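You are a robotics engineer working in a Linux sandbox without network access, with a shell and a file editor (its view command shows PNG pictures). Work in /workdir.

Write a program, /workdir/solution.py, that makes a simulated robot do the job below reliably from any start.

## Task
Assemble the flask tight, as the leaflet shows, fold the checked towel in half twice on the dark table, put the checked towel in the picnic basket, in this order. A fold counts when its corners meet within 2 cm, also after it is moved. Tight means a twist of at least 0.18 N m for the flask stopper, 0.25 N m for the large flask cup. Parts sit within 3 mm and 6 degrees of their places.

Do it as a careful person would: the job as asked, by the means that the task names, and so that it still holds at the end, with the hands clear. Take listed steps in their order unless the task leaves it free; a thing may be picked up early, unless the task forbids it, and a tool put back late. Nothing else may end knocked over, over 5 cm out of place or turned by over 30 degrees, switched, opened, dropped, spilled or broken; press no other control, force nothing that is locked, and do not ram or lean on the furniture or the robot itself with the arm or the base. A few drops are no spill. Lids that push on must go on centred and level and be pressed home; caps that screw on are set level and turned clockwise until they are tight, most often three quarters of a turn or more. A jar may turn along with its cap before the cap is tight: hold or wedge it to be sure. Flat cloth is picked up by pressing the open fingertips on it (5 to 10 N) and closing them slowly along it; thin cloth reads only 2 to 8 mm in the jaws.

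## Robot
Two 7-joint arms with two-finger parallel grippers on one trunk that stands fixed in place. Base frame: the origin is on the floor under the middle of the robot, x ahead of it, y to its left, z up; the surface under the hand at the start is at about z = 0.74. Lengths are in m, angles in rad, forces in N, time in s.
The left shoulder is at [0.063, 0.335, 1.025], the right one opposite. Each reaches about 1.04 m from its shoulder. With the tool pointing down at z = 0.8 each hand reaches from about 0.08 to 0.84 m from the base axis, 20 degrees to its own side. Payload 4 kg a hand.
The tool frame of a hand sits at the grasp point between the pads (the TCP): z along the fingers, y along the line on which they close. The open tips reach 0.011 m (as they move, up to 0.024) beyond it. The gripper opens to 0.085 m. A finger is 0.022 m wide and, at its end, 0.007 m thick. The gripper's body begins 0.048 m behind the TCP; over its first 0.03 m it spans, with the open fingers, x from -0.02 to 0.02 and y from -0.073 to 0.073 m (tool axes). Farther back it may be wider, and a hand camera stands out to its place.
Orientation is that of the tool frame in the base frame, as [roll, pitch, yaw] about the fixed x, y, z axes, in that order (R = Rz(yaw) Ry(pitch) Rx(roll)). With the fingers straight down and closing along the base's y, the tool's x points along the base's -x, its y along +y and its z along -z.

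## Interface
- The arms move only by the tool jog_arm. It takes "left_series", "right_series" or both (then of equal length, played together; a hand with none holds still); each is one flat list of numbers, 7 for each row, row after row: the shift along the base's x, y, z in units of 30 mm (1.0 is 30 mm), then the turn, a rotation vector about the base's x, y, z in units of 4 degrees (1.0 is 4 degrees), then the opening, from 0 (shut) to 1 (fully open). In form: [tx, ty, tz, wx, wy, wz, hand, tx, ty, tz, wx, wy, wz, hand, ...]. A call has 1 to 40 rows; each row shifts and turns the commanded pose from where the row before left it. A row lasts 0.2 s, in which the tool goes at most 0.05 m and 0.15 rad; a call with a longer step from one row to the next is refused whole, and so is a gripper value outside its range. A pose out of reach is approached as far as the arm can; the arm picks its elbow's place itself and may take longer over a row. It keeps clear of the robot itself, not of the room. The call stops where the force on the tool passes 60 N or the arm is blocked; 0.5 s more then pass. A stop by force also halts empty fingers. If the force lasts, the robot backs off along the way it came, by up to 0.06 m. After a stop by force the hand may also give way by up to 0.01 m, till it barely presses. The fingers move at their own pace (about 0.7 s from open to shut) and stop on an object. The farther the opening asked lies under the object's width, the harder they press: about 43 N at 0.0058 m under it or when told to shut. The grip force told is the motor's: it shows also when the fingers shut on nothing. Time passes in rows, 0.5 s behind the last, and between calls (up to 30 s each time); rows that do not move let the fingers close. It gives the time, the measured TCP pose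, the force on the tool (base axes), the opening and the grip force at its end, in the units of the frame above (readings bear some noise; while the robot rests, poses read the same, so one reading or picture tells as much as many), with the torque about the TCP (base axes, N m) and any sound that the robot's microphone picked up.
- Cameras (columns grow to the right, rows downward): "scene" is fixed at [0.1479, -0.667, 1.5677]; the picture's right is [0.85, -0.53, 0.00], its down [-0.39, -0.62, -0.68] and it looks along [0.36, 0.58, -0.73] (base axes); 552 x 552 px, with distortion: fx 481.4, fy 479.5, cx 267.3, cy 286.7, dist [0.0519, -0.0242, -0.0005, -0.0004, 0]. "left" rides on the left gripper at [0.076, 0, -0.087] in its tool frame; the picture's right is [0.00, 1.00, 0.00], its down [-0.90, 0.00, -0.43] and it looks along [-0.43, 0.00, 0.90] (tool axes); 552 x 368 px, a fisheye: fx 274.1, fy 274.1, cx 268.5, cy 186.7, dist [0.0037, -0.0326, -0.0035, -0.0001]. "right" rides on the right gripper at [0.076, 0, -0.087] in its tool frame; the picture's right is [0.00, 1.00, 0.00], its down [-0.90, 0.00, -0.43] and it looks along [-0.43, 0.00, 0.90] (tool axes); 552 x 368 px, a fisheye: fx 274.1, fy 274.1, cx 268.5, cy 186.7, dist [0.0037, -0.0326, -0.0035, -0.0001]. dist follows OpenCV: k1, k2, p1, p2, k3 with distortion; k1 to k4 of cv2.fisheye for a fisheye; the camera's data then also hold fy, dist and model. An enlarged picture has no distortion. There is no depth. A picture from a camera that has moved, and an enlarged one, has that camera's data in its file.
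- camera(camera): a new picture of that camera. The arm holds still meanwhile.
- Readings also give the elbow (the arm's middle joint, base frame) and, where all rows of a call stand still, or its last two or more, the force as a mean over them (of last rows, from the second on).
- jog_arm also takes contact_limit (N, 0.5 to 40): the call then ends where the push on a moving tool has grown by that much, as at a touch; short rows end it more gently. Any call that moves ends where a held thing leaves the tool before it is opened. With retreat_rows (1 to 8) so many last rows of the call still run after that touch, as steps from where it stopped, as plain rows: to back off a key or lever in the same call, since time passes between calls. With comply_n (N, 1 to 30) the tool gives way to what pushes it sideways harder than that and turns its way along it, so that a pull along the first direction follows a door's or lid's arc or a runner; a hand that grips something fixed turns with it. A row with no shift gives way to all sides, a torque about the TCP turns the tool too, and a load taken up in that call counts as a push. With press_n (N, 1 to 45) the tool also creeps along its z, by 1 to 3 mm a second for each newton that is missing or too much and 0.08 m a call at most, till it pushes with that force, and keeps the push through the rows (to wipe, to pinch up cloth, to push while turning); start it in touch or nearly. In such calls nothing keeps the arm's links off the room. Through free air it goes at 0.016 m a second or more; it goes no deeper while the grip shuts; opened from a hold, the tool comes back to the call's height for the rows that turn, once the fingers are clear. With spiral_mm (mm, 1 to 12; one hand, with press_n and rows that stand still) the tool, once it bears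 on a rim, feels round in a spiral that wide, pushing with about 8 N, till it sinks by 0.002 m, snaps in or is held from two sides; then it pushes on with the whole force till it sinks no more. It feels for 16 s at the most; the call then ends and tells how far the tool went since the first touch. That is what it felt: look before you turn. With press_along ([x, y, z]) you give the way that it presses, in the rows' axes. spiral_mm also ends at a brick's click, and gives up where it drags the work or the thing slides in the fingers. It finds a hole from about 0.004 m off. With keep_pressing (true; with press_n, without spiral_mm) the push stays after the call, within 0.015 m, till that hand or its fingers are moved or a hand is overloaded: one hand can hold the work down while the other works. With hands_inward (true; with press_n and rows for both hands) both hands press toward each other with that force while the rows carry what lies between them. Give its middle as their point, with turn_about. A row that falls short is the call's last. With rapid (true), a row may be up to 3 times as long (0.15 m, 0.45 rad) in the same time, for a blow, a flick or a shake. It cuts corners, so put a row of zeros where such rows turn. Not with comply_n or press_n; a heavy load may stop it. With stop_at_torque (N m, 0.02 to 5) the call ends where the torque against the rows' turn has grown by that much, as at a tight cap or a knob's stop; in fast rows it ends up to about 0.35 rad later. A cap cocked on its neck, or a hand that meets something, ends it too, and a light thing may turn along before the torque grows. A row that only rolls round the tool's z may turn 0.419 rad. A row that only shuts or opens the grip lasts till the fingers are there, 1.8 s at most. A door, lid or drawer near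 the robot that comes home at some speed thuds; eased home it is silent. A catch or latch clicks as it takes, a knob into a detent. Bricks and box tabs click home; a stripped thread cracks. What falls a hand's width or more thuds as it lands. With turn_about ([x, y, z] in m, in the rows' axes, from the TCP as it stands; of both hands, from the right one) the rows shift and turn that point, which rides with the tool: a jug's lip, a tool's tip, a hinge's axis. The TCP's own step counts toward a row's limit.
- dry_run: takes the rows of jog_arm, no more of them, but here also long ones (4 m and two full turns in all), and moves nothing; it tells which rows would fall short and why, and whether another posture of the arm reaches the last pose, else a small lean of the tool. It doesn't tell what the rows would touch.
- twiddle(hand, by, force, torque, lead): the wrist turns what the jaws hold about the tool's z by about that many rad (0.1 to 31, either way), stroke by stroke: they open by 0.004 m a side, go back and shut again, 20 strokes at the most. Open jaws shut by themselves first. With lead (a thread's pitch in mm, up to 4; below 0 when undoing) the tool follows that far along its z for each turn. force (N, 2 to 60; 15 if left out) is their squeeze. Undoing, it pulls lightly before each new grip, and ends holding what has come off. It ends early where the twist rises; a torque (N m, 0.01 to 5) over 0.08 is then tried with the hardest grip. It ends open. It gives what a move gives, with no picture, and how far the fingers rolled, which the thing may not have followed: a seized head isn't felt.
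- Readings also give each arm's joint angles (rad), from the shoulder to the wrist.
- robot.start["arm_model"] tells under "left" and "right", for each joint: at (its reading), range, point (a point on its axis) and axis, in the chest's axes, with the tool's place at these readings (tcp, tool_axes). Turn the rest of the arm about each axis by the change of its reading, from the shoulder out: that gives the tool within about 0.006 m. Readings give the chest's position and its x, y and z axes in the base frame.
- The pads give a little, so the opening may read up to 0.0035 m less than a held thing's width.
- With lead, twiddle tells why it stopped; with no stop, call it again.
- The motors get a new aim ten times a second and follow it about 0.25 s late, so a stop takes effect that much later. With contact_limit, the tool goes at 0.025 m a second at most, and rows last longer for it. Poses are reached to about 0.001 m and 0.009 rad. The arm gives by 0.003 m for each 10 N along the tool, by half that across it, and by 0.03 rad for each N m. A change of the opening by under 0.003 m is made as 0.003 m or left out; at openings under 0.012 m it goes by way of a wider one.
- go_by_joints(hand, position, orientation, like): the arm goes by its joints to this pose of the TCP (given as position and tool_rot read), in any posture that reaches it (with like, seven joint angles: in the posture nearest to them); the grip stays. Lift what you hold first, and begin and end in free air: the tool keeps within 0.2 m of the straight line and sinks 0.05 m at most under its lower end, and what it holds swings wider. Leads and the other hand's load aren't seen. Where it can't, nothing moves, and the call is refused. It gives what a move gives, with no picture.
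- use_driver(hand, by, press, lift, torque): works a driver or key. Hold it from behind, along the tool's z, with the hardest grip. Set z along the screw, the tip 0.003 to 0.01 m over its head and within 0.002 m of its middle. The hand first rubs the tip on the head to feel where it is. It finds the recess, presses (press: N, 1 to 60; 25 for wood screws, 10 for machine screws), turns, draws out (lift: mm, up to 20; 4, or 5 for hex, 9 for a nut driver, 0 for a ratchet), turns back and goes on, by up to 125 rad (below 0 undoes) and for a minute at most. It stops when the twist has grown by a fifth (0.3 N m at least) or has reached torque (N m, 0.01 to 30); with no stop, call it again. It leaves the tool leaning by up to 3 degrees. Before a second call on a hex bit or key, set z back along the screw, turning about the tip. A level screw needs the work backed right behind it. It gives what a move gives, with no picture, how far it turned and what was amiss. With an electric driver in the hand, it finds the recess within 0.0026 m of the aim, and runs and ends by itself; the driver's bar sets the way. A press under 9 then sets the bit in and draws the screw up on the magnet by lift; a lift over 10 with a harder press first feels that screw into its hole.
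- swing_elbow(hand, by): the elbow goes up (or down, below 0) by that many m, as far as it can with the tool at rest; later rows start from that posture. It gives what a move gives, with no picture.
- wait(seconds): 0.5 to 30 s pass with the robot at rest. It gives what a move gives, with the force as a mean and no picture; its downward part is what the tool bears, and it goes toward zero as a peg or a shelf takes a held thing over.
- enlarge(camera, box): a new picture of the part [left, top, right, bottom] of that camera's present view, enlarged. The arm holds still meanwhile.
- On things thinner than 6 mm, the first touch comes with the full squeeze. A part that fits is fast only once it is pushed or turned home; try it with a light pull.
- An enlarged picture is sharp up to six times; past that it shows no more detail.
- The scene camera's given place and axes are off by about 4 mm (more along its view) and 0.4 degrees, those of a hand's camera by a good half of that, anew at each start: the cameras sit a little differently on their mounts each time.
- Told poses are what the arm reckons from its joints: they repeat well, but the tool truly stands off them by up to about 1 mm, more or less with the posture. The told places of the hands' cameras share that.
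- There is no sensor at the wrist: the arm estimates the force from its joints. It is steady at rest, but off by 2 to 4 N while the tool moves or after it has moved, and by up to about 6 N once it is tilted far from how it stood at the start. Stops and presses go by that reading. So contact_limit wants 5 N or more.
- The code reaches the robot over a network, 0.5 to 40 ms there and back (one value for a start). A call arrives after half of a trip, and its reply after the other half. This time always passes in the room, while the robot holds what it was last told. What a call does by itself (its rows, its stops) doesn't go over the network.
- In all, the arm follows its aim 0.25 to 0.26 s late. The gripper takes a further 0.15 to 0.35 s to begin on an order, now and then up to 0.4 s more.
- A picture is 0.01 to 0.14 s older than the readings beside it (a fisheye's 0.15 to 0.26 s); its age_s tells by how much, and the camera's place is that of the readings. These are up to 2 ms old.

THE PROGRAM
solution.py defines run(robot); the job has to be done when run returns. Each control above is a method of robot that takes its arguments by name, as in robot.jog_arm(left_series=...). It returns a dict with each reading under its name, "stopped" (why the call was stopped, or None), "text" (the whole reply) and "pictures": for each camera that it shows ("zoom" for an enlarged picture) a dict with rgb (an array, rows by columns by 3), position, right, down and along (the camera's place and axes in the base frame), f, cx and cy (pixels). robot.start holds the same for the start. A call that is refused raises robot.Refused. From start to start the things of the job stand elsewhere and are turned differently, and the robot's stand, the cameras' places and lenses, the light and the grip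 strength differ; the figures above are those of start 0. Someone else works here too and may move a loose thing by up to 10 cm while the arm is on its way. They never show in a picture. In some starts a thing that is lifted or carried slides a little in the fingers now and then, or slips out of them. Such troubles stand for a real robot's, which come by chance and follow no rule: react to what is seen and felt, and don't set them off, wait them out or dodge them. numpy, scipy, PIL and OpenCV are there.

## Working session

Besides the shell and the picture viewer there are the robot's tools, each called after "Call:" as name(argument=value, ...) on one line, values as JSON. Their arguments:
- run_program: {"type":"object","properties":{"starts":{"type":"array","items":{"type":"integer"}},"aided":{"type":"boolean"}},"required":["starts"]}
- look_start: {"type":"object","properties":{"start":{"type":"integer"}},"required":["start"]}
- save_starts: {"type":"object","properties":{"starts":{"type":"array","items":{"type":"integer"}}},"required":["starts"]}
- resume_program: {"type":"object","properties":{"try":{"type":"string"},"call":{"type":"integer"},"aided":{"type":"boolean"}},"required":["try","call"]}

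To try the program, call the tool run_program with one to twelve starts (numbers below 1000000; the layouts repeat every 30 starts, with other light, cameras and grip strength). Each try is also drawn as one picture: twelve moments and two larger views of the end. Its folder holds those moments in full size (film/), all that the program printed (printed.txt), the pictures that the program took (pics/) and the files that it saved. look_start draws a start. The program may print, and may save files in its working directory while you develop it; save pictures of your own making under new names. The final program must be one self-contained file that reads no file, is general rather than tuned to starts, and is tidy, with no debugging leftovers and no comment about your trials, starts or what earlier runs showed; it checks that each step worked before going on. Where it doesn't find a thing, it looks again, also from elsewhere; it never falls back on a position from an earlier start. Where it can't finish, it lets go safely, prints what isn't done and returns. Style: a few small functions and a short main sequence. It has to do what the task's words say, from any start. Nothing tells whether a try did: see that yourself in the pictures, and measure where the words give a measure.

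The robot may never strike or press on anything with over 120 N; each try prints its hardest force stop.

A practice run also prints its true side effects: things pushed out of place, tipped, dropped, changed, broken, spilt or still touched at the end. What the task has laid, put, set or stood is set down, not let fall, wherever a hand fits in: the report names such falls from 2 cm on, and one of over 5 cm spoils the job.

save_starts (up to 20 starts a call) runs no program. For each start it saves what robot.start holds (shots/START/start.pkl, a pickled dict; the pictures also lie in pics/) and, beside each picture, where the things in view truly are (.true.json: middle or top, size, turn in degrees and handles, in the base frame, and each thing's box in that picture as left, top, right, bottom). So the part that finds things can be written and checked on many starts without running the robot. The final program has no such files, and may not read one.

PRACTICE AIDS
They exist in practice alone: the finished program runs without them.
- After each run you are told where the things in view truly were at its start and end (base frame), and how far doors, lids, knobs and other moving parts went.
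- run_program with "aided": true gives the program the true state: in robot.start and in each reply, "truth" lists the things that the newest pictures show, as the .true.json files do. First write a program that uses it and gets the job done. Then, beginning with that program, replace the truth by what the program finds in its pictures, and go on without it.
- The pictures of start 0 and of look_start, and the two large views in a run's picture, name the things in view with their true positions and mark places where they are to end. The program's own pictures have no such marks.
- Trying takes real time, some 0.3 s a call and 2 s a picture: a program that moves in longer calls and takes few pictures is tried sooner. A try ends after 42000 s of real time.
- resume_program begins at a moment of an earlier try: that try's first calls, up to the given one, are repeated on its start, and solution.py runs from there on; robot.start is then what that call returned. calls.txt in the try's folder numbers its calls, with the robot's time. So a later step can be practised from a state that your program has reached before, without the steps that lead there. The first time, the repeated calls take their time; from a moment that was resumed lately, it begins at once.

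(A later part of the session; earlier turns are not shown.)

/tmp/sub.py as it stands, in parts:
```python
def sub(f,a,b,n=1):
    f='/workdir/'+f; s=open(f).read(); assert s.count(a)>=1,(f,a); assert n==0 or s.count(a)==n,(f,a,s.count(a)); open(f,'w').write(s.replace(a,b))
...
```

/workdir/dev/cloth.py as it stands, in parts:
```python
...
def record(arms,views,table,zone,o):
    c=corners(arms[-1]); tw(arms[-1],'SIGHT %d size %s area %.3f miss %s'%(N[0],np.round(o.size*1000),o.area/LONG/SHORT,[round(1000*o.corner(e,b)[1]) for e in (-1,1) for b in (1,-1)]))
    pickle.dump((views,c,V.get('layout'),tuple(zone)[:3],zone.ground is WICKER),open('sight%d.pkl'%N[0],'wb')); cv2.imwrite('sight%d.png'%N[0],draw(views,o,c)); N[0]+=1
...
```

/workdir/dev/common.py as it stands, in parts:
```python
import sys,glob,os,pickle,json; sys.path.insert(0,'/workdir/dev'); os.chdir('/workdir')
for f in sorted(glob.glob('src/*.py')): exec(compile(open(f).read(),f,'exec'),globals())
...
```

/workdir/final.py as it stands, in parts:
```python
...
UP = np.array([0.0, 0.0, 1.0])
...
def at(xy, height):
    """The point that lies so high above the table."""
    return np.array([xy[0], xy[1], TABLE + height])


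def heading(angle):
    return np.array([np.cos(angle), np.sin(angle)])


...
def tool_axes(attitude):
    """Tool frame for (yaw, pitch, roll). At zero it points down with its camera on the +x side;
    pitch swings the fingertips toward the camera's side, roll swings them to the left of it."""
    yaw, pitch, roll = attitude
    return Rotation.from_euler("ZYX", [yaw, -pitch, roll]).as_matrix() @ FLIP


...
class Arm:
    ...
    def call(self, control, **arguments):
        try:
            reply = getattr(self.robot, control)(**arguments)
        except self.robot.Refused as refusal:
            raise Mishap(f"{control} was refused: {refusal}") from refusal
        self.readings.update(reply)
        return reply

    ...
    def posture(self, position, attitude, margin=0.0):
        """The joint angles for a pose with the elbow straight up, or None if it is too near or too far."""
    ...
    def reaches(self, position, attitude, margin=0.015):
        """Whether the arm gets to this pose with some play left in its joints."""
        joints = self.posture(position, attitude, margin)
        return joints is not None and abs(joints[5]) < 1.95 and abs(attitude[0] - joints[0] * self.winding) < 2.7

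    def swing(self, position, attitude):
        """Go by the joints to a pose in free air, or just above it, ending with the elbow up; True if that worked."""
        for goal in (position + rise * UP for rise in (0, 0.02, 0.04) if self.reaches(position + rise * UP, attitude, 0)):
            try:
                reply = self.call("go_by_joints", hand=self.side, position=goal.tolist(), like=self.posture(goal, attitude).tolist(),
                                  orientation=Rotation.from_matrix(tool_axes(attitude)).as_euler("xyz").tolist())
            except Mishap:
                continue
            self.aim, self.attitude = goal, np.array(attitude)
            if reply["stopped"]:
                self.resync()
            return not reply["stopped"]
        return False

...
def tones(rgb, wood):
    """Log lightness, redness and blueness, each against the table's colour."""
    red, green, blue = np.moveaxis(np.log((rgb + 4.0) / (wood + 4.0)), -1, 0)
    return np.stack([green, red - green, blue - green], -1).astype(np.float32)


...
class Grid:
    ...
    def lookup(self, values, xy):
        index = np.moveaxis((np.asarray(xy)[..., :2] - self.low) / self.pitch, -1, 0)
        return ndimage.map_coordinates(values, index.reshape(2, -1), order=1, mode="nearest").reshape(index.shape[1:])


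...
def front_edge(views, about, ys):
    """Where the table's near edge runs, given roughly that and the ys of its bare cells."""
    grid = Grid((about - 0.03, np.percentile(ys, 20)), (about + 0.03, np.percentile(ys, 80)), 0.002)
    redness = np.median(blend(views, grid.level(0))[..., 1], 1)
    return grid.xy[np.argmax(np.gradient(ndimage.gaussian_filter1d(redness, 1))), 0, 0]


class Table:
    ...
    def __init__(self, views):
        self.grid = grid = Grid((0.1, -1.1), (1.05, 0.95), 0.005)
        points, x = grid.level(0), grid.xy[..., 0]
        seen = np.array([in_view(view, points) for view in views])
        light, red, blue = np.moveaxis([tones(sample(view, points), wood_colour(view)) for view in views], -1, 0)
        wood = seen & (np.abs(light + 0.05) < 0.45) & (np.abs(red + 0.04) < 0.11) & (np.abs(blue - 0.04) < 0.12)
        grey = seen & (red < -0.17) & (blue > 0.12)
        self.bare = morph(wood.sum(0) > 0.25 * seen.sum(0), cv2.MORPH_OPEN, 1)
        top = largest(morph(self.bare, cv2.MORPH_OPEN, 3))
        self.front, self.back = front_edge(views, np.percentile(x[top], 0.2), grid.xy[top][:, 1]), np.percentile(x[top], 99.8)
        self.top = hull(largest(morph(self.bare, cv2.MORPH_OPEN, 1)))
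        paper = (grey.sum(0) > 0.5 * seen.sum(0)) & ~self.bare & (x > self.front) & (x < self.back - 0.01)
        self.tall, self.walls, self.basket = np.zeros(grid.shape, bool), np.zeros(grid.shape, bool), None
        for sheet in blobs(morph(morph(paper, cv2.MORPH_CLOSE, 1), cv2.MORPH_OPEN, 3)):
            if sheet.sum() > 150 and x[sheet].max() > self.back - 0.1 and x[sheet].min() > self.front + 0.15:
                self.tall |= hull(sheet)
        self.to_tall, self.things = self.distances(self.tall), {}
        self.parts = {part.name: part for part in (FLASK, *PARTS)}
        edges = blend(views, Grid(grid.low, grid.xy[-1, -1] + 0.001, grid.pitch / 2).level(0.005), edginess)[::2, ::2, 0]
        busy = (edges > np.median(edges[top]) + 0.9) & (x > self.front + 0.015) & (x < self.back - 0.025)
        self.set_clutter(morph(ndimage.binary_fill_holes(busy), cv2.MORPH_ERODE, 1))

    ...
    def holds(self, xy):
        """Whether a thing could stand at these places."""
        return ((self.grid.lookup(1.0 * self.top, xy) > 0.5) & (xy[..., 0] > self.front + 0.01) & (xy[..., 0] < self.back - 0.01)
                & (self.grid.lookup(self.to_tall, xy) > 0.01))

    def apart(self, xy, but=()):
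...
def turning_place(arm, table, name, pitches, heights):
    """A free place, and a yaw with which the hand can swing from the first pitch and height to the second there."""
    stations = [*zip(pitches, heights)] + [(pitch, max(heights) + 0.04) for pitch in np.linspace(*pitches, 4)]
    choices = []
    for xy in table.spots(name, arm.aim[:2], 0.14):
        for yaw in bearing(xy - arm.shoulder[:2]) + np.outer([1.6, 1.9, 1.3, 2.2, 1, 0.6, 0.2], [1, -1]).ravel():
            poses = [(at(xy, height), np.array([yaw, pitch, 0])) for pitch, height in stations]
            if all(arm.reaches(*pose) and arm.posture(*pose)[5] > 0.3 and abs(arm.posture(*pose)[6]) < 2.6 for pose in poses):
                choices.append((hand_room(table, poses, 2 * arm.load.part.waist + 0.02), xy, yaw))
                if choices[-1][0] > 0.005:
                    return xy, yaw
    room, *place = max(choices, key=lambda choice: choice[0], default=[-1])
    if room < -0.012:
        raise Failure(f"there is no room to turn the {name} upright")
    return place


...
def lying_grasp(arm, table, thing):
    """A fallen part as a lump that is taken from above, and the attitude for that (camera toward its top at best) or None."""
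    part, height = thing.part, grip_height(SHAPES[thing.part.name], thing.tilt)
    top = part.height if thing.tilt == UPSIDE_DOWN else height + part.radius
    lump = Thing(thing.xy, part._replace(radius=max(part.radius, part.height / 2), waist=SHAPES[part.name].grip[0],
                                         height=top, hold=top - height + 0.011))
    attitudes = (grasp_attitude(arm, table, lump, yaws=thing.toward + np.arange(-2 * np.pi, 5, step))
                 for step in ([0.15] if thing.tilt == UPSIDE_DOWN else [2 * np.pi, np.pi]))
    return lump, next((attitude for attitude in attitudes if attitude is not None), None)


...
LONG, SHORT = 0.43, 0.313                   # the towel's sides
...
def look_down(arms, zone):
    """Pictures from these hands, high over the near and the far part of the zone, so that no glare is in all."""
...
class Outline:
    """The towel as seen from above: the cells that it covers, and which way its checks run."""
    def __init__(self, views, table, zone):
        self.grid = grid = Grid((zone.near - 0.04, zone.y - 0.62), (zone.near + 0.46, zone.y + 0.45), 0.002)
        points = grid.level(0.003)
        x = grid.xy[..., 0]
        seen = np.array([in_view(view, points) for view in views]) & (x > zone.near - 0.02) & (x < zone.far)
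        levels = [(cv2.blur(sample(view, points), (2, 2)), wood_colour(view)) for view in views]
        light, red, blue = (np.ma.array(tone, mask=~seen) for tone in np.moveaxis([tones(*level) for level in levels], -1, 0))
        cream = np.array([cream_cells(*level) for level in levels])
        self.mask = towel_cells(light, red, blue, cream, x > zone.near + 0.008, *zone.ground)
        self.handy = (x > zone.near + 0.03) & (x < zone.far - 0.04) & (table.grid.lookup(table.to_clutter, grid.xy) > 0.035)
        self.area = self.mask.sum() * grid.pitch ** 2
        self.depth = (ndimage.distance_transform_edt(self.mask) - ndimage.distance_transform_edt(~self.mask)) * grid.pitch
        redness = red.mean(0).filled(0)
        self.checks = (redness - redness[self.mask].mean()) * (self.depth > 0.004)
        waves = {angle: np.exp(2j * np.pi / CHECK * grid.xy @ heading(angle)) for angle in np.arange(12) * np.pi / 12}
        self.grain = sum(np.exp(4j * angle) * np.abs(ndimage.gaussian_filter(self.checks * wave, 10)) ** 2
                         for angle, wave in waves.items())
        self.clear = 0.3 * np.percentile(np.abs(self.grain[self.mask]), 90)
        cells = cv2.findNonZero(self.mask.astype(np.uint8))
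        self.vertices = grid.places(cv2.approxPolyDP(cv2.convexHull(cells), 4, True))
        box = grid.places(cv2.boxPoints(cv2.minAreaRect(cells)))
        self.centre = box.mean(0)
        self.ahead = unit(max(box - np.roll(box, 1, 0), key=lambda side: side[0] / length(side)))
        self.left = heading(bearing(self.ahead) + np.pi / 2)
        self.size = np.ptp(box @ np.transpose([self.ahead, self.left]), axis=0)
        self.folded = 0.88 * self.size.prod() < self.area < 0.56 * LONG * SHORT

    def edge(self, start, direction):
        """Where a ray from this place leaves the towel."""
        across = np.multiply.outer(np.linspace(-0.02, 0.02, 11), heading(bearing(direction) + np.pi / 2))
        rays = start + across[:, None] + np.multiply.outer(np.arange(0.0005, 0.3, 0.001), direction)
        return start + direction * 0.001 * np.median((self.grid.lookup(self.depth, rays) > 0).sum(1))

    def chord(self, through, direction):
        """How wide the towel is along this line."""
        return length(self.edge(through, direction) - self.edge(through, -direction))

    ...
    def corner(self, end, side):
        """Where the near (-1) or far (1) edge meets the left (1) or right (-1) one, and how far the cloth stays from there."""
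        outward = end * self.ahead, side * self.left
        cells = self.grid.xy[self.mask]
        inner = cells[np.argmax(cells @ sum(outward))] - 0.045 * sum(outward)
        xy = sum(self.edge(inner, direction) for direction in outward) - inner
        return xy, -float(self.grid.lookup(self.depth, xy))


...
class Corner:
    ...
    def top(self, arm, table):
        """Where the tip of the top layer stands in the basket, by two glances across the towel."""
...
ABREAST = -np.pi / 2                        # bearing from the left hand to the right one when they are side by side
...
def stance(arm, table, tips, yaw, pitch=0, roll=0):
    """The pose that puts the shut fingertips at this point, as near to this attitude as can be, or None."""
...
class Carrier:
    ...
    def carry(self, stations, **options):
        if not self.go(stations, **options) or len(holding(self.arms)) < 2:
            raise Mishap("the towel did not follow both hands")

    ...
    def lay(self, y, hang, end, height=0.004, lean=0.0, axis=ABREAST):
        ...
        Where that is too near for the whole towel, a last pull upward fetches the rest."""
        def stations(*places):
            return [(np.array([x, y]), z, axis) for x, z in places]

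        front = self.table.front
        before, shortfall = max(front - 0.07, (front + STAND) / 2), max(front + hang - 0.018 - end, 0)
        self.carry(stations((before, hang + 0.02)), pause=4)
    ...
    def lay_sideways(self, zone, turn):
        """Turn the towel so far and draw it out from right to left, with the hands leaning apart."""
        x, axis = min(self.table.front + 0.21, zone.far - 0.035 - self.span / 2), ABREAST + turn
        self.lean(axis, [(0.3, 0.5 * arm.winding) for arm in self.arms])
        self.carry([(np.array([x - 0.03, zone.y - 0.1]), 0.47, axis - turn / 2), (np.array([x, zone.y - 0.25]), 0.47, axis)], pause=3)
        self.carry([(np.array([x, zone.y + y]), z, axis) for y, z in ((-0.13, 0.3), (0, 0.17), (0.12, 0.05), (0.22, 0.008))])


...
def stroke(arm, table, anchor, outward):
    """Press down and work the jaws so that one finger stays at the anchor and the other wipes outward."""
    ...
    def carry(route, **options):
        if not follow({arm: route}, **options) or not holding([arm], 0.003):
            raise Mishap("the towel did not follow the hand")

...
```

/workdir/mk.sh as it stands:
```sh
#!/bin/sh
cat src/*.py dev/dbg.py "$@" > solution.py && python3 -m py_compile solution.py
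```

```bash
cd /workdir && sed -n 1830,2200p final.py
```

```text
def finger_pose(tip, attitude, width, side):
    """The pose that puts the left (1) or the right (-1) fingertip at this point."""
    return tip - tool_axes(attitude) @ [0, side * width / 2, tip_reach(width)], np.array(attitude, float)


def stroke(arm, table, anchor, outward):
    """Press down and work the jaws so that one finger stays at the anchor and the other wipes outward."""
    attitude = [wrap(bearing(outward) + arm.winding * np.pi / 2), 0, 0]
    widths = [0.013] * 5 + [*np.linspace(0.013, JAWS, 13)] + [JAWS] * 2
    poses = [finger_pose(at(anchor, 0.01), attitude, width, -arm.winding) for width in widths]
    if not all(arm.reaches(*pose, 0.003) for pose in poses) or hand_room(table, poses, JAWS) < 0:
        return
    if length(arm.aim - poses[0][0]) > 0.15:
        approach({arm: poses[0]})
    arm.width = widths[0]
    follow({arm: [(poses[0][0] + height * UP, poses[0][1]) for height in (0.04, 0.015, 0)]}, pause=2)
    arm.call("jog_arm", **{f"{arm.side}_series": arm.rows(poses, widths)}, press_n=6, press_along=[0, 0, -1])
    arm.width = widths[-1]
    arm.resync()
    lift([arm], 0.04)


def smooth(arms, table, outline):
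    """Stroke both ends of the towel outward, to open a hem that is turned over."""
    for arm, outward in zip(arms, (outline.left, -outline.left)):
        hem = outline.edge(outline.centre + 0.13 * outward, -outline.ahead)
        for inner in (hem + depth * outline.ahead for depth in (0.19, 0.11, 0.025)):
            stroke(arm, table, outline.edge(inner, outward) - (LONG - outline.chord(inner, outward) + 0.028) * outward, outward)


def dress_corners(arms, table, outline):
    """Stroke the near corners outward if they are turned in."""
    for arm in arms:
        if not arm.lens_error.any():
            calibrate_on_texture(arm, table, at(outline.centre - 0.13 * arm.winding * outline.left, 0.002))
        corner = Corner(arm, table, outline, -1, -arm.winding)
        outward = -unit(corner.inward.sum(0))
        if corner.miss > 0.006:
            stroke(arm, table, corner.tip - 0.06 * outward, outward)


def spread_out(arms, table, zone, dice):
    """Lay the towel out again and again till it lies flat; returns the ends of its long middle line then."""
    dressed = smoothed = balked = False
    for done in range(25):
        check_time(arms)
        outline, slack = see_towel(arms, table, zone), min(0.0003 * done, 0.004)
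        try:
            line, missing = lies_open(outline) and long_middle(outline), turned_over(outline)
            if line and dressed and corners_clean(arms, table, outline, -1, 0.0065 + slack):
                return line
            if line and not dressed and corners_clean(arms, table, outline, 1, 0.0095 + slack):
                dressed = True
                dress_corners(arms, table, outline)
            elif 0 < missing < 0.03 and not smoothed:
                dressed, smoothed = False, True
                smooth(arms, table, outline)
            else:
                by_end = dice.choice((1, -1)) if missing and not balked else 0
                dressed, smoothed, balked = False, False, True
                spread_once(arms, table, zone, outline, lambda: 0.03 * min(done, 12) * dice.normal(), by_end)
                balked = False
        except Mishap as mishap:
            print(f"{mishap}; trying again")
        shed(arms, table, zone)
    raise Mishap("the towel would not lie flat")


def fold_lengthwise(arms, table, zone, line):
    """Pinch both ends of the long middle line, so that the halves hang together, and lay them down."""
    inward = unit(line[1] - line[0])
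    poses = {arm: stance(arm, table, at(end + 0.014 * way, 0), bearing(way))
             for arm, end, way in zip(arms, line, (inward, -inward))}
    approach(poses)
    pinch(poses, 0.041)
    carrier = Carrier(arms, table)
    carrier.carry([(carrier.middle, SHORT / 2 + 0.01, carrier.axis)])
    carrier.lay(zone.y, SHORT / 2, np.clip(0.56, table.front + 0.2, max(zone.far - 0.06, 0.535)), 0.012, 0.4)
    release(arms)


def short_middle(outline):
    """The near and the far end of the strip's short middle line."""
    guess = np.mean([outline.edge(outline.centre + 0.04 * outline.ahead, way) for way in (outline.left, -outline.left)], 0)
    line = outline.middle_line(guess[None], outline.left)
    if line is None:
        raise Mishap("the strip's checks are out of step with its ends")
    return [outline.edge(line[0], way) for way in (-outline.ahead, outline.ahead)]


def open_side(zone):
    """On which side, left (1) or right (-1), the second fold leaves the towel's corners; that is the near hand's."""
    return -1 if zone.y > -0.03 else 1


def fold_across(arms, table, zone, outline):
    """Raise the strip's short middle line from its far end, clamp the sloping ridge near the hems, and lift it level."""
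    def on_ridge(arm, rise, slope, short=0.0, back=0.0):
        along, depth, pitch = holds[arm]
        attitude = np.array([bearing(ahead), pitch + slope, 0])
        crest = at(hems - back * ahead, rise) + along * np.append(np.cos(slope) * ahead, np.sin(slope))
        return crest + (depth - short - tip_reach(0)) * tool_axes(attitude)[:, 2], attitude

    (far, near), (hems, fold), ahead = arms[::-open_side(zone)], short_middle(outline), outline.ahead
    holds = {far: (length(fold - hems) - 0.012, 0.02, -0.37), near: (0.04, 0.018, 0.15)}
    start = fold - 0.012 * ahead - 0.001 * far.winding * outline.left
    poses = {far: stance(far, table, at(start, 0), bearing(ahead), -0.22), near: on_ridge(near, 0, 0.55, 0.07, 0.03)}
    approach(poses)
    pinch({far: poses[far]}, 0.046)
    follow({far: [on_ridge(far, 0.002, slope) for slope in (0.3, 0.42, 0.55)]}, step=0.015)
    squeeze(far)
    near.width = 0.06
    follow({far: [on_ridge(far, 0.03, 0.5)], near: [on_ridge(near, 0.01, 0.55, 0.07, 0.03)]}, step=0.015, pause=1)
    follow({far: [on_ridge(far, 0.002, 0.75)], near: [on_ridge(near, 0.002, 0.75, 0.07, 0.02)]}, step=0.015)
    follow({near: [on_ridge(near, 0.002, 0.75, short) for short in (0.055, 0)]}, step=0.02, pause=1)
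    near.grip(0)
    squeeze(near)
    if near.opening > 0.007:
        release(arms, 0.04)
        raise Mishap("the ridge of the second fold came out double")
    back = max(hems[0] - 0.4, 0)
    stations = (0.015, 0.55), (0.035, 0.35), (0.1, 0.12, 0, max(back - 0.03, 0)), (LONG / 2 + 0.025, 0.12, 0, back)
    follow({arm: [on_ridge(arm, *station) for station in stations] for arm in arms}, step=0.02)
    carrier, square = Carrier(arms, table), ABREAST + 0.2 * far.winding
    carrier.keep_pitches()
    carrier.carry([(carrier.middle, LONG / 2 + 0.01, axis) for axis in (carrier.axis, square)], step=0.025, pause=2)
    carrier.lay(np.clip(0.05, zone.y, zone.y + 0.1), LONG / 2, table.front + 0.225, 0.006, 0.45, square)
    release(arms)


def fits(outline, size, slack):
    """Whether the towel is a rectangle of this depth and width, with nothing sticking out by more than the slack."""
    excess = outline.size - size
    return np.all((excess > -0.012) & (excess < slack)) and outline.area > 0.94 * np.prod(size)


def folded_well(arm, table, outline, end, side):
    """Whether the corners meet in the given corner of the outline; as time goes by, less margin is asked for."""
    limit = 0.0195 + 0.003 * arm.clock / PATIENCE
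    return fits(outline, (LONG / 2, SHORT / 2), 0.018) and corner_gap(arm, table, outline, end, side) < limit


def fold_twice(arms, table, zone, dice):
    """Spread the towel out and fold it in half both ways; returns its outline then."""
    fold_lengthwise(arms, table, zone, spread_out(arms, table, zone, dice))
    outline = see_towel(arms, table, zone)
    if not fits(outline, (SHORT / 2, LONG), (0.011, 0.022)):
        raise Mishap("the first fold came out askew")
    fold_across(arms, table, zone, outline)
    outline = see_towel(arms, table, zone)
    rest(arms[0], table)
    if not folded_well(arms[1], table, outline, -1, open_side(zone)):
        pinch_near(arms, table, outline, outline.corner(-1, open_side(zone))[0])
        raise Mishap("the corners of the second fold don't meet")
    return outline


def drift(before, after, wood, xy, most):
    """How far the checks round this place have moved toward the robot between two pictures from one place."""
    points = Grid(xy - [most + 0.03, 0.038], xy + [0.03, 0.038], 0.001).level(0.006)
    first, second = (tones(sample(view, points), wood)[..., 1] for view in (before, after))
    _, match, _, (column, row) = cv2.minMaxLoc(cv2.matchTemplate(second, first[-55:-5, 8:-8], cv2.TM_CCOEFF_NORMED))
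    if match < 0.5:
        raise Mishap("the towel went out of sight")
    return 0.001 * np.array([row - len(first) + 55, column - 8])


def push_out(arms, table, outline, overhang):
    """Push the folded towel by its fold till its hems overhang the table's edge; returns the middle of the hems."""
    def behind(xy, height):
        return at(xy, height) - tip_reach(JAWS) * tool_axes(leaning)[:, 2], leaning

    pusher, watcher = arms
    rest(watcher, table)
    hems, fold = (outline.edge(outline.centre, way * outline.ahead) for way in (-1, 1))
    leaning, looking = np.array([bearing(outline.ahead), 0.5, 0]), np.array([0, 0.3, 0])
    watcher.go(draw_in(watcher, lens_over(at((table.front + 0.12, hems[1] - 0.26), 0), looking, 0.36), looking), looking)
    if not follow({pusher: [behind(fold + out * outline.ahead, height)
                            for out, height in ((0.022, 0.08), (0.022, 0.02), (0.022, 0.007), (0.008, 0.007))]}, pause=2):
        raise Mishap("the hand did not get behind the towel")
    before = watcher.picture()
    for _ in range(10):
        step = min(0.8 * (hems[0] - table.front + overhang), 0.028)
        if step < 0.002:
            follow({pusher: [(pusher.aim + shift, leaning) for shift in ([0.015, 0, 0.003], [0.015, 0, 0.12])]})
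            return hems
        pusher.go(pusher.aim - [step, 0, 0], step=0.008, pause=3)
        after = watcher.picture()
        hems, before = hems + drift(before, after, wood_colour(after), hems + [0.062, -0.025], step), after
    raise Mishap("the towel did not slide")


def clamp_hems(arm, table, y, roll, dip):
    """Get one finger under the overhanging hems, raise them and shut the jaws on all layers."""
    def lower_tip(out, height, width=JAWS):
        return finger_pose(at((table.front - out, y), height), attitude, width, -1)

    for lean in (0, 0.15, 0.3, 0.45):
        attitude = np.array([np.pi / 2, -lean, -roll])
        way = [lower_tip(*place) for place in ((0.045, 0.1), (0.042, 0), (0.034, -0.9 * dip), (0.006, -dip),
                                               (0.006, -0.7 * dip), (0.01, -0.3 * dip), (0.008, 0.003))]
        if all(arm.reaches(*pose, 0.005) for pose in way):
            break
    travel(arm, table, *way[0])
    if not follow({arm: way[1:]}, step=0.011):
        raise Mishap("the finger did not get under the towel")
    widths = [*np.arange(0.075, 0, -0.01), 0, 0]
    poses = [lower_tip(0.008, 0.004, max(width, 0.004)) for width in widths]
    arm.call("jog_arm", **{f"{arm.side}_series": arm.rows(poses, widths)})
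    arm.aim = poses[-1][0]
    arm.grip(0)
    squeeze(arm)
    if not 0.0036 < arm.opening < 0.007:
        release([arm], 0.04)
        raise Mishap("the jaws did not get the towel's four layers")


def lay_in_basket(arm, table, aside):
    """Lift the clamped towel, draw it over the basket's near rim and along its floor.
    Held so far to the left of its middle, it hangs askew; drawing it that way sets it straight."""
    def along_basket(stations):
        centre, angle = table.basket
        left = aside * heading(angle + np.pi / 2)
        return [stance(arm, table, at(centre + along * heading(angle) + np.interp(along, (-0.13, 0.072), (0, 0.85)) * left, height),
                       angle - np.pi / 2, lean, 0.15) for along, height in stations]

    def carry(route, **options):
        if not follow({arm: route}, **options) or not holding([arm], 0.003):
            raise Mishap("the towel did not follow the hand")

    tips, (yaw, lean, roll) = tips_of(arm)[:2], arm.attitude
    carry([stance(arm, table, at(tips + [back, 0], height), yaw, lean, share * roll)
           for back, height, share in ((0.005, 0.04, 0.9), (0.05, 0.14, 0.4), (0.11, 0.22, 0), (0.11, 0.28, 0))], pause=2)
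    carry(along_basket([(-0.185, 0.28)]), pause=3)
    table.set_basket(find_basket([arm.picture()]) or table.basket)
    carry(along_basket([(-0.185, 0.28), (-0.185, 0.22)]), pause=2)
    carry(along_basket([(-0.13, 0.19), (-0.03, 0.12), (0.03, 0.06), (0.072, 0.022)]), step=0.02)
    release([arm], 0.03)


def calibrate_on_basket(arms, table, zone):
    """Calibrate the right camera on the basket's floor, from where it will later look at the towel's corners."""
    point, side = at(table.basket[0], BASKET_FLOOR), table.basket[1] + 0.75 * np.pi * open_side(zone)
    calibrate_on_texture(arms[1], table, point, glance_poses(arms[1], table, point + 0.01 * UP, side))


def see_basket(arms, table):
    """The towel's outline as seen from above the basket and the share of it that lies inside, or (None, 0)."""
    def around_basket():
        x, y = table.basket[0]
        return Zone(x - 0.16, x + 0.185, y, WICKER)

    rest(arms[0], table)
    views = look_down(arms[1:], around_basket())
    table.set_basket(find_basket(views) or table.basket)
    try:
        outline = Outline(views, table, around_basket())
    except Mishap:
        return None, 0
    return outline, table.in_basket(outline.grid.xy[outline.mask]).mean()


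def pack(arms, table, zone, outline):
    """Take the folded towel by all its layers and lay it in the basket; the robot's stand may leave little room for that."""
    left, right = arms
    overhang, roll, dip = (0.029, 0.7, 0.036) if table.front > STAND + 0.09 else (0.026, 0.55, 0.02)
    hems = push_out(arms, table, outline, overhang)
    rest(left, table)
    clamp_hems(right, table, hems[1] + 0.03 * open_side(zone), roll, dip)
    lay_in_basket(right, table, -0.03 * open_side(zone))
    outline, inside = see_basket(arms, table)
    if inside < 0.98 or not folded_well(right, table, outline, 1, -open_side(zone)):
        raise Mishap("the towel does not lie well folded in the basket")


def fetch(arms, table, zone):
    """Bring the towel back to the zone if it is still held or lies in the basket."""
    shed(arms, table, zone)
    outline, inside = see_basket(arms, table)
    if inside > 0.15:
        pinch_near(arms, table, outline, outline.corner(1, -open_side(zone))[0])
        shed(arms, table, zone)


# ---------------------------------------------------------------- the job

def towel_zone(table, basket):
    """The stretch between the basket and the things on the left; the towel is struck from the clutter."""
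    x, y = np.moveaxis(table.grid.xy, -1, 0)
    table.set_clutter(table.clutter & (y > basket[0][1] + 0.6))
    left = y[table.clutter & ~table.tall & (x < table.front + 0.33)].min(initial=9)
    middle = max(basket[0][1] + 0.385, min(0, left - 0.3))
    table.set_basket(basket)
    leaflet = x[table.tall & (np.abs(y - middle) < 0.3)].min(initial=9)
    return Zone(table.front, min(table.front + 0.355, leaflet - 0.004), middle)


def park_flask(arms, table, zone):
    """Stand the flask well away from the zone, unless it is there already, and give it a wide berth from now on."""
    def distance(xy):
        return np.hypot(np.maximum(xy[..., 0] - zone.far, 0), np.maximum(xy[..., 1] - zone.y - 0.25, 0)).clip(0, 0.22)

    flask = table.things[FLASK.name]
    if flask.tilt != 0 or distance(flask.xy) < 0.22:
        spots = table.spots(FLASK.name, flask.xy, 0)
        spots = spots[spots[:, 1] > zone.y]
        move(arms, table, FLASK.name, spots[np.argsort(-distance(spots), kind="stable")])
    table.things[FLASK.name] = Thing(table.things[FLASK.name].xy, FLASK._replace(radius=0.05, height=0.23))


def make_room(arms, flask):
    """Survey the table anew and clear a zone on it for the towel; returns (table, zone)."""
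    for _ in range(3):
        views = survey(arms)
        table, basket = Table(views), find_basket(views)
        if basket:
            table.parts[FLASK.name], table.things[FLASK.name] = flask.part, flask
            table.wipe(flask.xy, FLASK.radius)
            zone = towel_zone(table, basket)
            rest_both(arms, table)
            persist(arms, table, park_flask, zone)
            rest_both(arms, table)
            with suppress(Mishap):
                calibrate_on_basket(arms, table, zone)
            rest_both(arms, table)
            return table, zone
    raise Failure("the basket is nowhere to be seen")


def fold_and_pack(arms, table, zone):
    """Fold the towel and lay it in the basket, beginning anew whenever a check fails."""
    dice = np.random.default_rng(0)
    for attempt in range(20):
        check_time(arms)
        try:
            if attempt:
                fetch(arms, table, zone)
            pack(arms, table, zone, fold_twice(arms, table, zone, dice))
            return rest_both(arms, table)
        except Mishap as mishap:
            print(f"{mishap}; beginning the towel anew")
    raise Failure("no try at the towel worked")


def hands_off(arms):
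    """Lower what a hand still holds till it touches something, let go, and draw the hand back."""
    for arm in arms:
        arm.resync()
        if arm.width == 0:
            arm.go(at(arm.aim, min(arm.aim[2] - TABLE, 0.03)), contact_limit=6)
        arm.grip(JAWS)
        arm.go(arm.aim - 0.1 * arm.axes[:, 2])


def run(robot):
    readings = dict(robot.start)
    arms = Arm(robot, "left", readings), Arm(robot, "right", readings)
    to_do = "assemble the flask, fold the towel, put it in the basket"
    try:
        get_ready(arms)
        flask = assemble(arms)
        to_do = "fold the towel, put it in the basket"
        fold_and_pack(arms, *make_room(arms, flask))
    except Failure as failure:
        with suppress(Mishap):
            hands_off(arms)
        print(f"Not done: {to_do} ({failure}).")
```

```bash
cd /workdir && awk 'length>120 {print FILENAME":"FNR": "length}' src/*.py | head -80; grep -n "def see_towel" -A8 src/e_cloth.py; cat dev/strip.py; cat dev/sub.py
```

```text
src/a_core.py:146: 122
src/a_core.py:148: 133
src/b_see.py:110: 121
src/b_see.py:144: 123
src/c_table.py:18: 124
src/c_table.py:40: 126
src/c_table.py:49: 121
src/c_table.py:78: 129
src/d_flask.py:23: 161
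src/d_flask.py:152: 126
src/d_flask.py:186: 126
src/d_flask.py:366: 121
src/d_flask.py:468: 125
src/e_cloth.py:27: 123
src/e_cloth.py:117: 126
src/e_cloth.py:120: 124
src/e_cloth.py:122: 122
src/e_cloth.py:194: 127
src/e_cloth.py:279: 158
src/e_cloth.py:469: 134
src/e_cloth.py:470: 125
src/f_towel.py:70: 123
src/f_towel.py:99: 125
src/f_towel.py:150: 128
src/f_towel.py:208: 123
src/f_towel.py:221: 121
src/f_towel.py:308: 121
src/f_towel.py:310: 122
src/f_towel.py:358: 132
src/f_towel.py:367: 122
src/f_towel.py:401: 125
src/g_main.py:39: 161
202:def see_towel(arms, table, zone):
203-    views = look_down(arms, zone)
204-    outline = Outline(views, table, zone)
205-    record(arms, views, table, zone, outline)
206-    return outline
207-
208-
209-def corner_cells(rgb):
210-    """Which cells of a patch round a corner show cloth."""
# src/*.py without the development calls -> final.py
import ast,glob,re,sys
DEV={'log','show','st','rel','record','mark','peek','peek_scene','keep','keep_corner','keep_view','keep_stack','keep_level','keep_top','flat','strip','new_attempt','gaps','begin','pickle.dump'}
src=''.join(open(f).read() for f in sorted(glob.glob('/workdir/src/*.py'))); L=src.split('\n')
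def dev(n):
    if isinstance(n,ast.Expr) and isinstance(n.value,ast.Call): return ast.unparse(n.value.func) in DEV
    return isinstance(n,ast.Assign) and ast.unparse(n.targets[0]).startswith('V[')
for n in sorted((n for n in ast.walk(ast.parse(src)) if dev(n)),key=lambda n:(n.lineno,n.col_offset),reverse=True):
    head,tail=L[n.lineno-1][:n.col_offset],L[n.end_lineno-1][n.end_col_offset:]
    assert not tail.strip(),L[n.lineno-1]
    L[n.lineno-1:n.end_lineno]=[head.rstrip('; ')] if head.strip() else []
out='\n'.join(L); compile(out,'final','exec'); open('/workdir/final.py','w').write(out)
print(len(L),'lines; longest',max(map(len,L)),'over 125:',[i+1 for i,l in enumerate(L) if len(l)>125])
def sub(f,a,b,n=1):
    f='/workdir/'+f; s=open(f).read(); assert s.count(a)>=1,(f,a); assert n==0 or s.count(a)==n,(f,a,s.count(a)); open(f,'w').write(s.replace(a,b))
def between(f,a,b,new):
    f='/workdir/'+f; s=open(f).read(); i=s.index(a); j=s.index(b,i+1) if b else len(s); open(f,'w').write(s[:i]+new+s[j:])
```

```bash
cd /workdir && cp -r src /tmp/src_092 && cat > /tmp/t1.py <<'EOF'
import sys; sys.path.insert(0,'/workdir/dev')
from sub import *
sub('src/a_core.py','''        for goal in (position + rise * UP for rise in (0, 0.02, 0.04) if self.reaches(position + rise * UP, attitude, 0)):
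            try:
                reply = self.call("go_by_joints", hand=self.side, position=goal.tolist(), like=self.posture(goal, attitude).tolist(),
                                  orientation=Rotation.from_matrix(tool_axes(attitude)).as_euler("xyz").tolist())
''','''        orientation = Rotation.from_matrix(tool_axes(attitude)).as_euler("xyz").tolist()
        for goal in filter(lambda goal: self.reaches(goal, attitude, 0), position + np.outer((0, 0.02, 0.04), UP)):
            try:
                reply = self.call("go_by_joints", hand=self.side, position=goal.tolist(), orientation=orientation,
                                  like=self.posture(goal, attitude).tolist())
''')
sub('src/c_table.py','''        self.front, self.back = front_edge(views, np.percentile(x[top], 0.2), grid.xy[top][:, 1]), np.percentile(x[top], 99.8)
''','''        near, self.back = np.percentile(x[top], (0.2, 99.8))
        self.front = front_edge(views, near, grid.xy[top][:, 1])
''')
sub('src/c_table.py','''        return ((self.grid.lookup(1.0 * self.top, xy) > 0.5) & (xy[..., 0] > self.front + 0.01) & (xy[..., 0] < self.back - 0.01)
                & (self.grid.lookup(self.to_tall, xy) > 0.01))
''','''        return ((self.grid.lookup(1.0 * self.top, xy) > 0.5) & (self.grid.lookup(self.to_tall, xy) > 0.01)
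                & (xy[..., 0] > self.front + 0.01) & (xy[..., 0] < self.back - 0.01))
''')
sub('src/d_flask.py','''            if all(arm.reaches(*pose) and arm.posture(*pose)[5] > 0.3 and abs(arm.posture(*pose)[6]) < 2.6 for pose in poses):
''','''            if all(arm.reaches(*pose) and arm.posture(*pose)[5] > 0.3 and abs(arm.posture(*pose)[6]) < 2.6
                   for pose in poses):
''')
sub('src/d_flask.py','''    """A fallen part as a lump that is taken from above, and the attitude for that (camera toward its top at best) or None."""
''','''    """A fallen part as a lump to be taken from above, and the attitude for that or None.
    At best the camera stands on the side of the part's top."""
''')
sub('src/e_cloth.py','''        light, red, blue = (np.ma.array(tone, mask=~seen) for tone in np.moveaxis([tones(*level) for level in levels], -1, 0))
''','''        channels = np.moveaxis([tones(*level) for level in levels], -1, 0)
        light, red, blue = (np.ma.array(channel, mask=~seen) for channel in channels)
''')
sub('src/e_cloth.py','''        """Where the near (-1) or far (1) edge meets the left (1) or right (-1) one, and how far the cloth stays from there."""
''','''        """Where the near (-1) or far (1) edge meets the left (1) or right (-1) one,
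        and how far the cloth stays from there."""
''')
sub('src/e_cloth.py','''    views = look_down(arms, zone)
    outline = Outline(views, table, zone)
    record(arms, views, table, zone, outline)
    return outline
''','''    views = look_down(arms, zone)
    record(arms, views, table, zone, Outline(views, table, zone))
    return Outline(views, table, zone)
''')
sub('src/e_cloth.py','''        x, axis = min(self.table.front + 0.21, zone.far - 0.035 - self.span / 2), ABREAST + turn
''','''        def stations(*places):
            return [(np.array([x, zone.y + y]), z, axis) for y, z in places]

        x, axis = min(self.table.front + 0.21, zone.far - 0.035 - self.span / 2), ABREAST + turn
''')
sub('src/e_cloth.py','''        self.carry([(np.array([x - 0.03, zone.y - 0.1]), 0.47, axis - turn / 2), (np.array([x, zone.y - 0.25]), 0.47, axis)], pause=3)
        self.carry([(np.array([x, zone.y + y]), z, axis) for y, z in ((-0.13, 0.3), (0, 0.17), (0.12, 0.05), (0.22, 0.008))])
''','''        self.carry([(np.array([x - 0.03, zone.y - 0.1]), 0.47, axis - turn / 2), *stations((-0.25, 0.47))], pause=3)
        self.carry(stations((-0.13, 0.3), (0, 0.17), (0.12, 0.05), (0.22, 0.008)))
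''')
sub('src/f_towel.py','''            stroke(arm, table, outline.edge(inner, outward) - (LONG - outline.chord(inner, outward) + 0.028) * outward, outward)
''','''            missing = LONG - outline.chord(inner, outward)
            stroke(arm, table, outline.edge(inner, outward) - (missing + 0.028) * outward, outward)
''')
sub('src/f_towel.py','''        centre, angle = table.basket
        left = aside * heading(angle + np.pi / 2)
        return [stance(arm, table, at(centre + along * heading(angle) + np.interp(along, (-0.13, 0.072), (0, 0.85)) * left, height),
                       angle - np.pi / 2, lean, 0.15) for along, height in stations]
''','''        centre, angle = table.basket
        ahead, left = heading(angle), aside * heading(angle + np.pi / 2)
        places = [at(centre + along * ahead + np.interp(along, (-0.13, 0.072), (0, 0.85)) * left, height)
                  for along, height in stations]
        return [stance(arm, table, place, angle - np.pi / 2, lean, 0.15) for place in places]
''')
EOF
python3 /tmp/t1.py && python3 dev/strip.py && python3 dev/names.py final.py; awk 'length>120 {print FNR": "length": "$0}' final.py
```

```text
2209 lines; longest 125 over 125: []
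undefined []
unused [] []
385: 121: # hole, rim: radii of the top face; tone: that face's colour, as tones() gives it; clear: the least contrast of its rims;
419: 123:     SMALL_CUP.name: Shape((-0.27, 0.22), (-0.3, 3), ((0.0222, 0), (0.0222, 0.048)), (0.0222, 0.024), (LYING, UPSIDE_DOWN)),
534: 124:     return (np.divide(BASKET[:2], 2) - np.abs(offsets @ np.transpose([heading(angle), heading(angle + np.pi / 2)]))).min(-1)
566: 121:         edges = blend(views, Grid(grid.low, grid.xy[-1, -1] + 0.001, grid.pitch / 2).level(0.005), edginess)[::2, ::2, 0]
1108: 121:         move(arms, table, part.name, (xy for xy in spots if grasp_attitude(builder, table, Thing(xy, part)) is not None))
1205: 125:     return topped if part is LARGE_CUP else topped._replace(waist=FLASK.waist, hold=height - RING.seat - RING.height - 0.002)
1275: 123:         places = {arm: lens_over(at((zone.near + ahead, zone.y - apart * arm.winding), 0), attitude, 0.42) for arm in arms}
1367: 124:         self.handy = (x > zone.near + 0.03) & (x < zone.far - 0.04) & (table.grid.lookup(table.to_clutter, grid.xy) > 0.035)
1369: 122:         self.depth = (ndimage.distance_transform_edt(self.mask) - ndimage.distance_transform_edt(~self.mask)) * grid.pitch
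1791: 123:         return outline.hem_likeness(first, second) - 2 * (first[0] + second[0]) - 0.1 * aslant - 1.5 * overhanging + luck()
1819: 125:         return pinch_near(arms, table, outline, max(outline.vertices, key=lambda tip: outline.corner_likeness(tip) + luck()))
1924: 123:     guess = np.mean([outline.edge(outline.centre + 0.04 * outline.ahead, way) for way in (outline.left, -outline.left)], 0)
1937: 121:     """Raise the strip's short middle line from its far end, clamp the sloping ridge near the hems, and lift it level."""
2017: 121:     watcher.go(draw_in(watcher, lens_over(at((table.front + 0.12, hems[1] - 0.26), 0), looking, 0.36), looking), looking)
2019: 122:                             for out, height in ((0.022, 0.08), (0.022, 0.02), (0.022, 0.007), (0.008, 0.007))]}, pause=2):
2074: 122:            for back, height, share in ((0.005, 0.04, 0.9), (0.05, 0.14, 0.4), (0.11, 0.22, 0), (0.11, 0.28, 0))], pause=2)
2105: 125:     """Take the folded towel by all its layers and lay it in the basket; the robot's stand may leave little room for that."""
```

```bash
cd /workdir && cp final.py solution.py && cp final.py /tmp/final_093.py && python3 -c "import solution" && timeout 550 python3 dev/mock.py 29 2>&1 | tail -5; cmp solution.py final.py
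```

```text
Traceback (most recent call last):
  File "/workdir/dev/mock.py", line 6, in <module>
    S.V.update(kind=1,k=0); S.log=lambda *a,**k:PROB.append(a) if 'no stroke' in str(a[0]) or 'glance' in str(a[0]) and abs(a[1])>0.1 else None
    ^^^
AttributeError: module 'solution' has no attribute 'V'
```

```bash
cd /workdir && ./mk.sh dev/layouts.py dev/cloth.py dev/x37.py >/dev/null; timeout 550 python3 dev/mock.py 29 19 0 2>&1 | tail -12; cp final.py solution.py; cmp solution.py final.py
```

```text
29
     front 0.22 far 0.57 y 0.00
     ('    no stroke',)
     ('    no stroke',)
```

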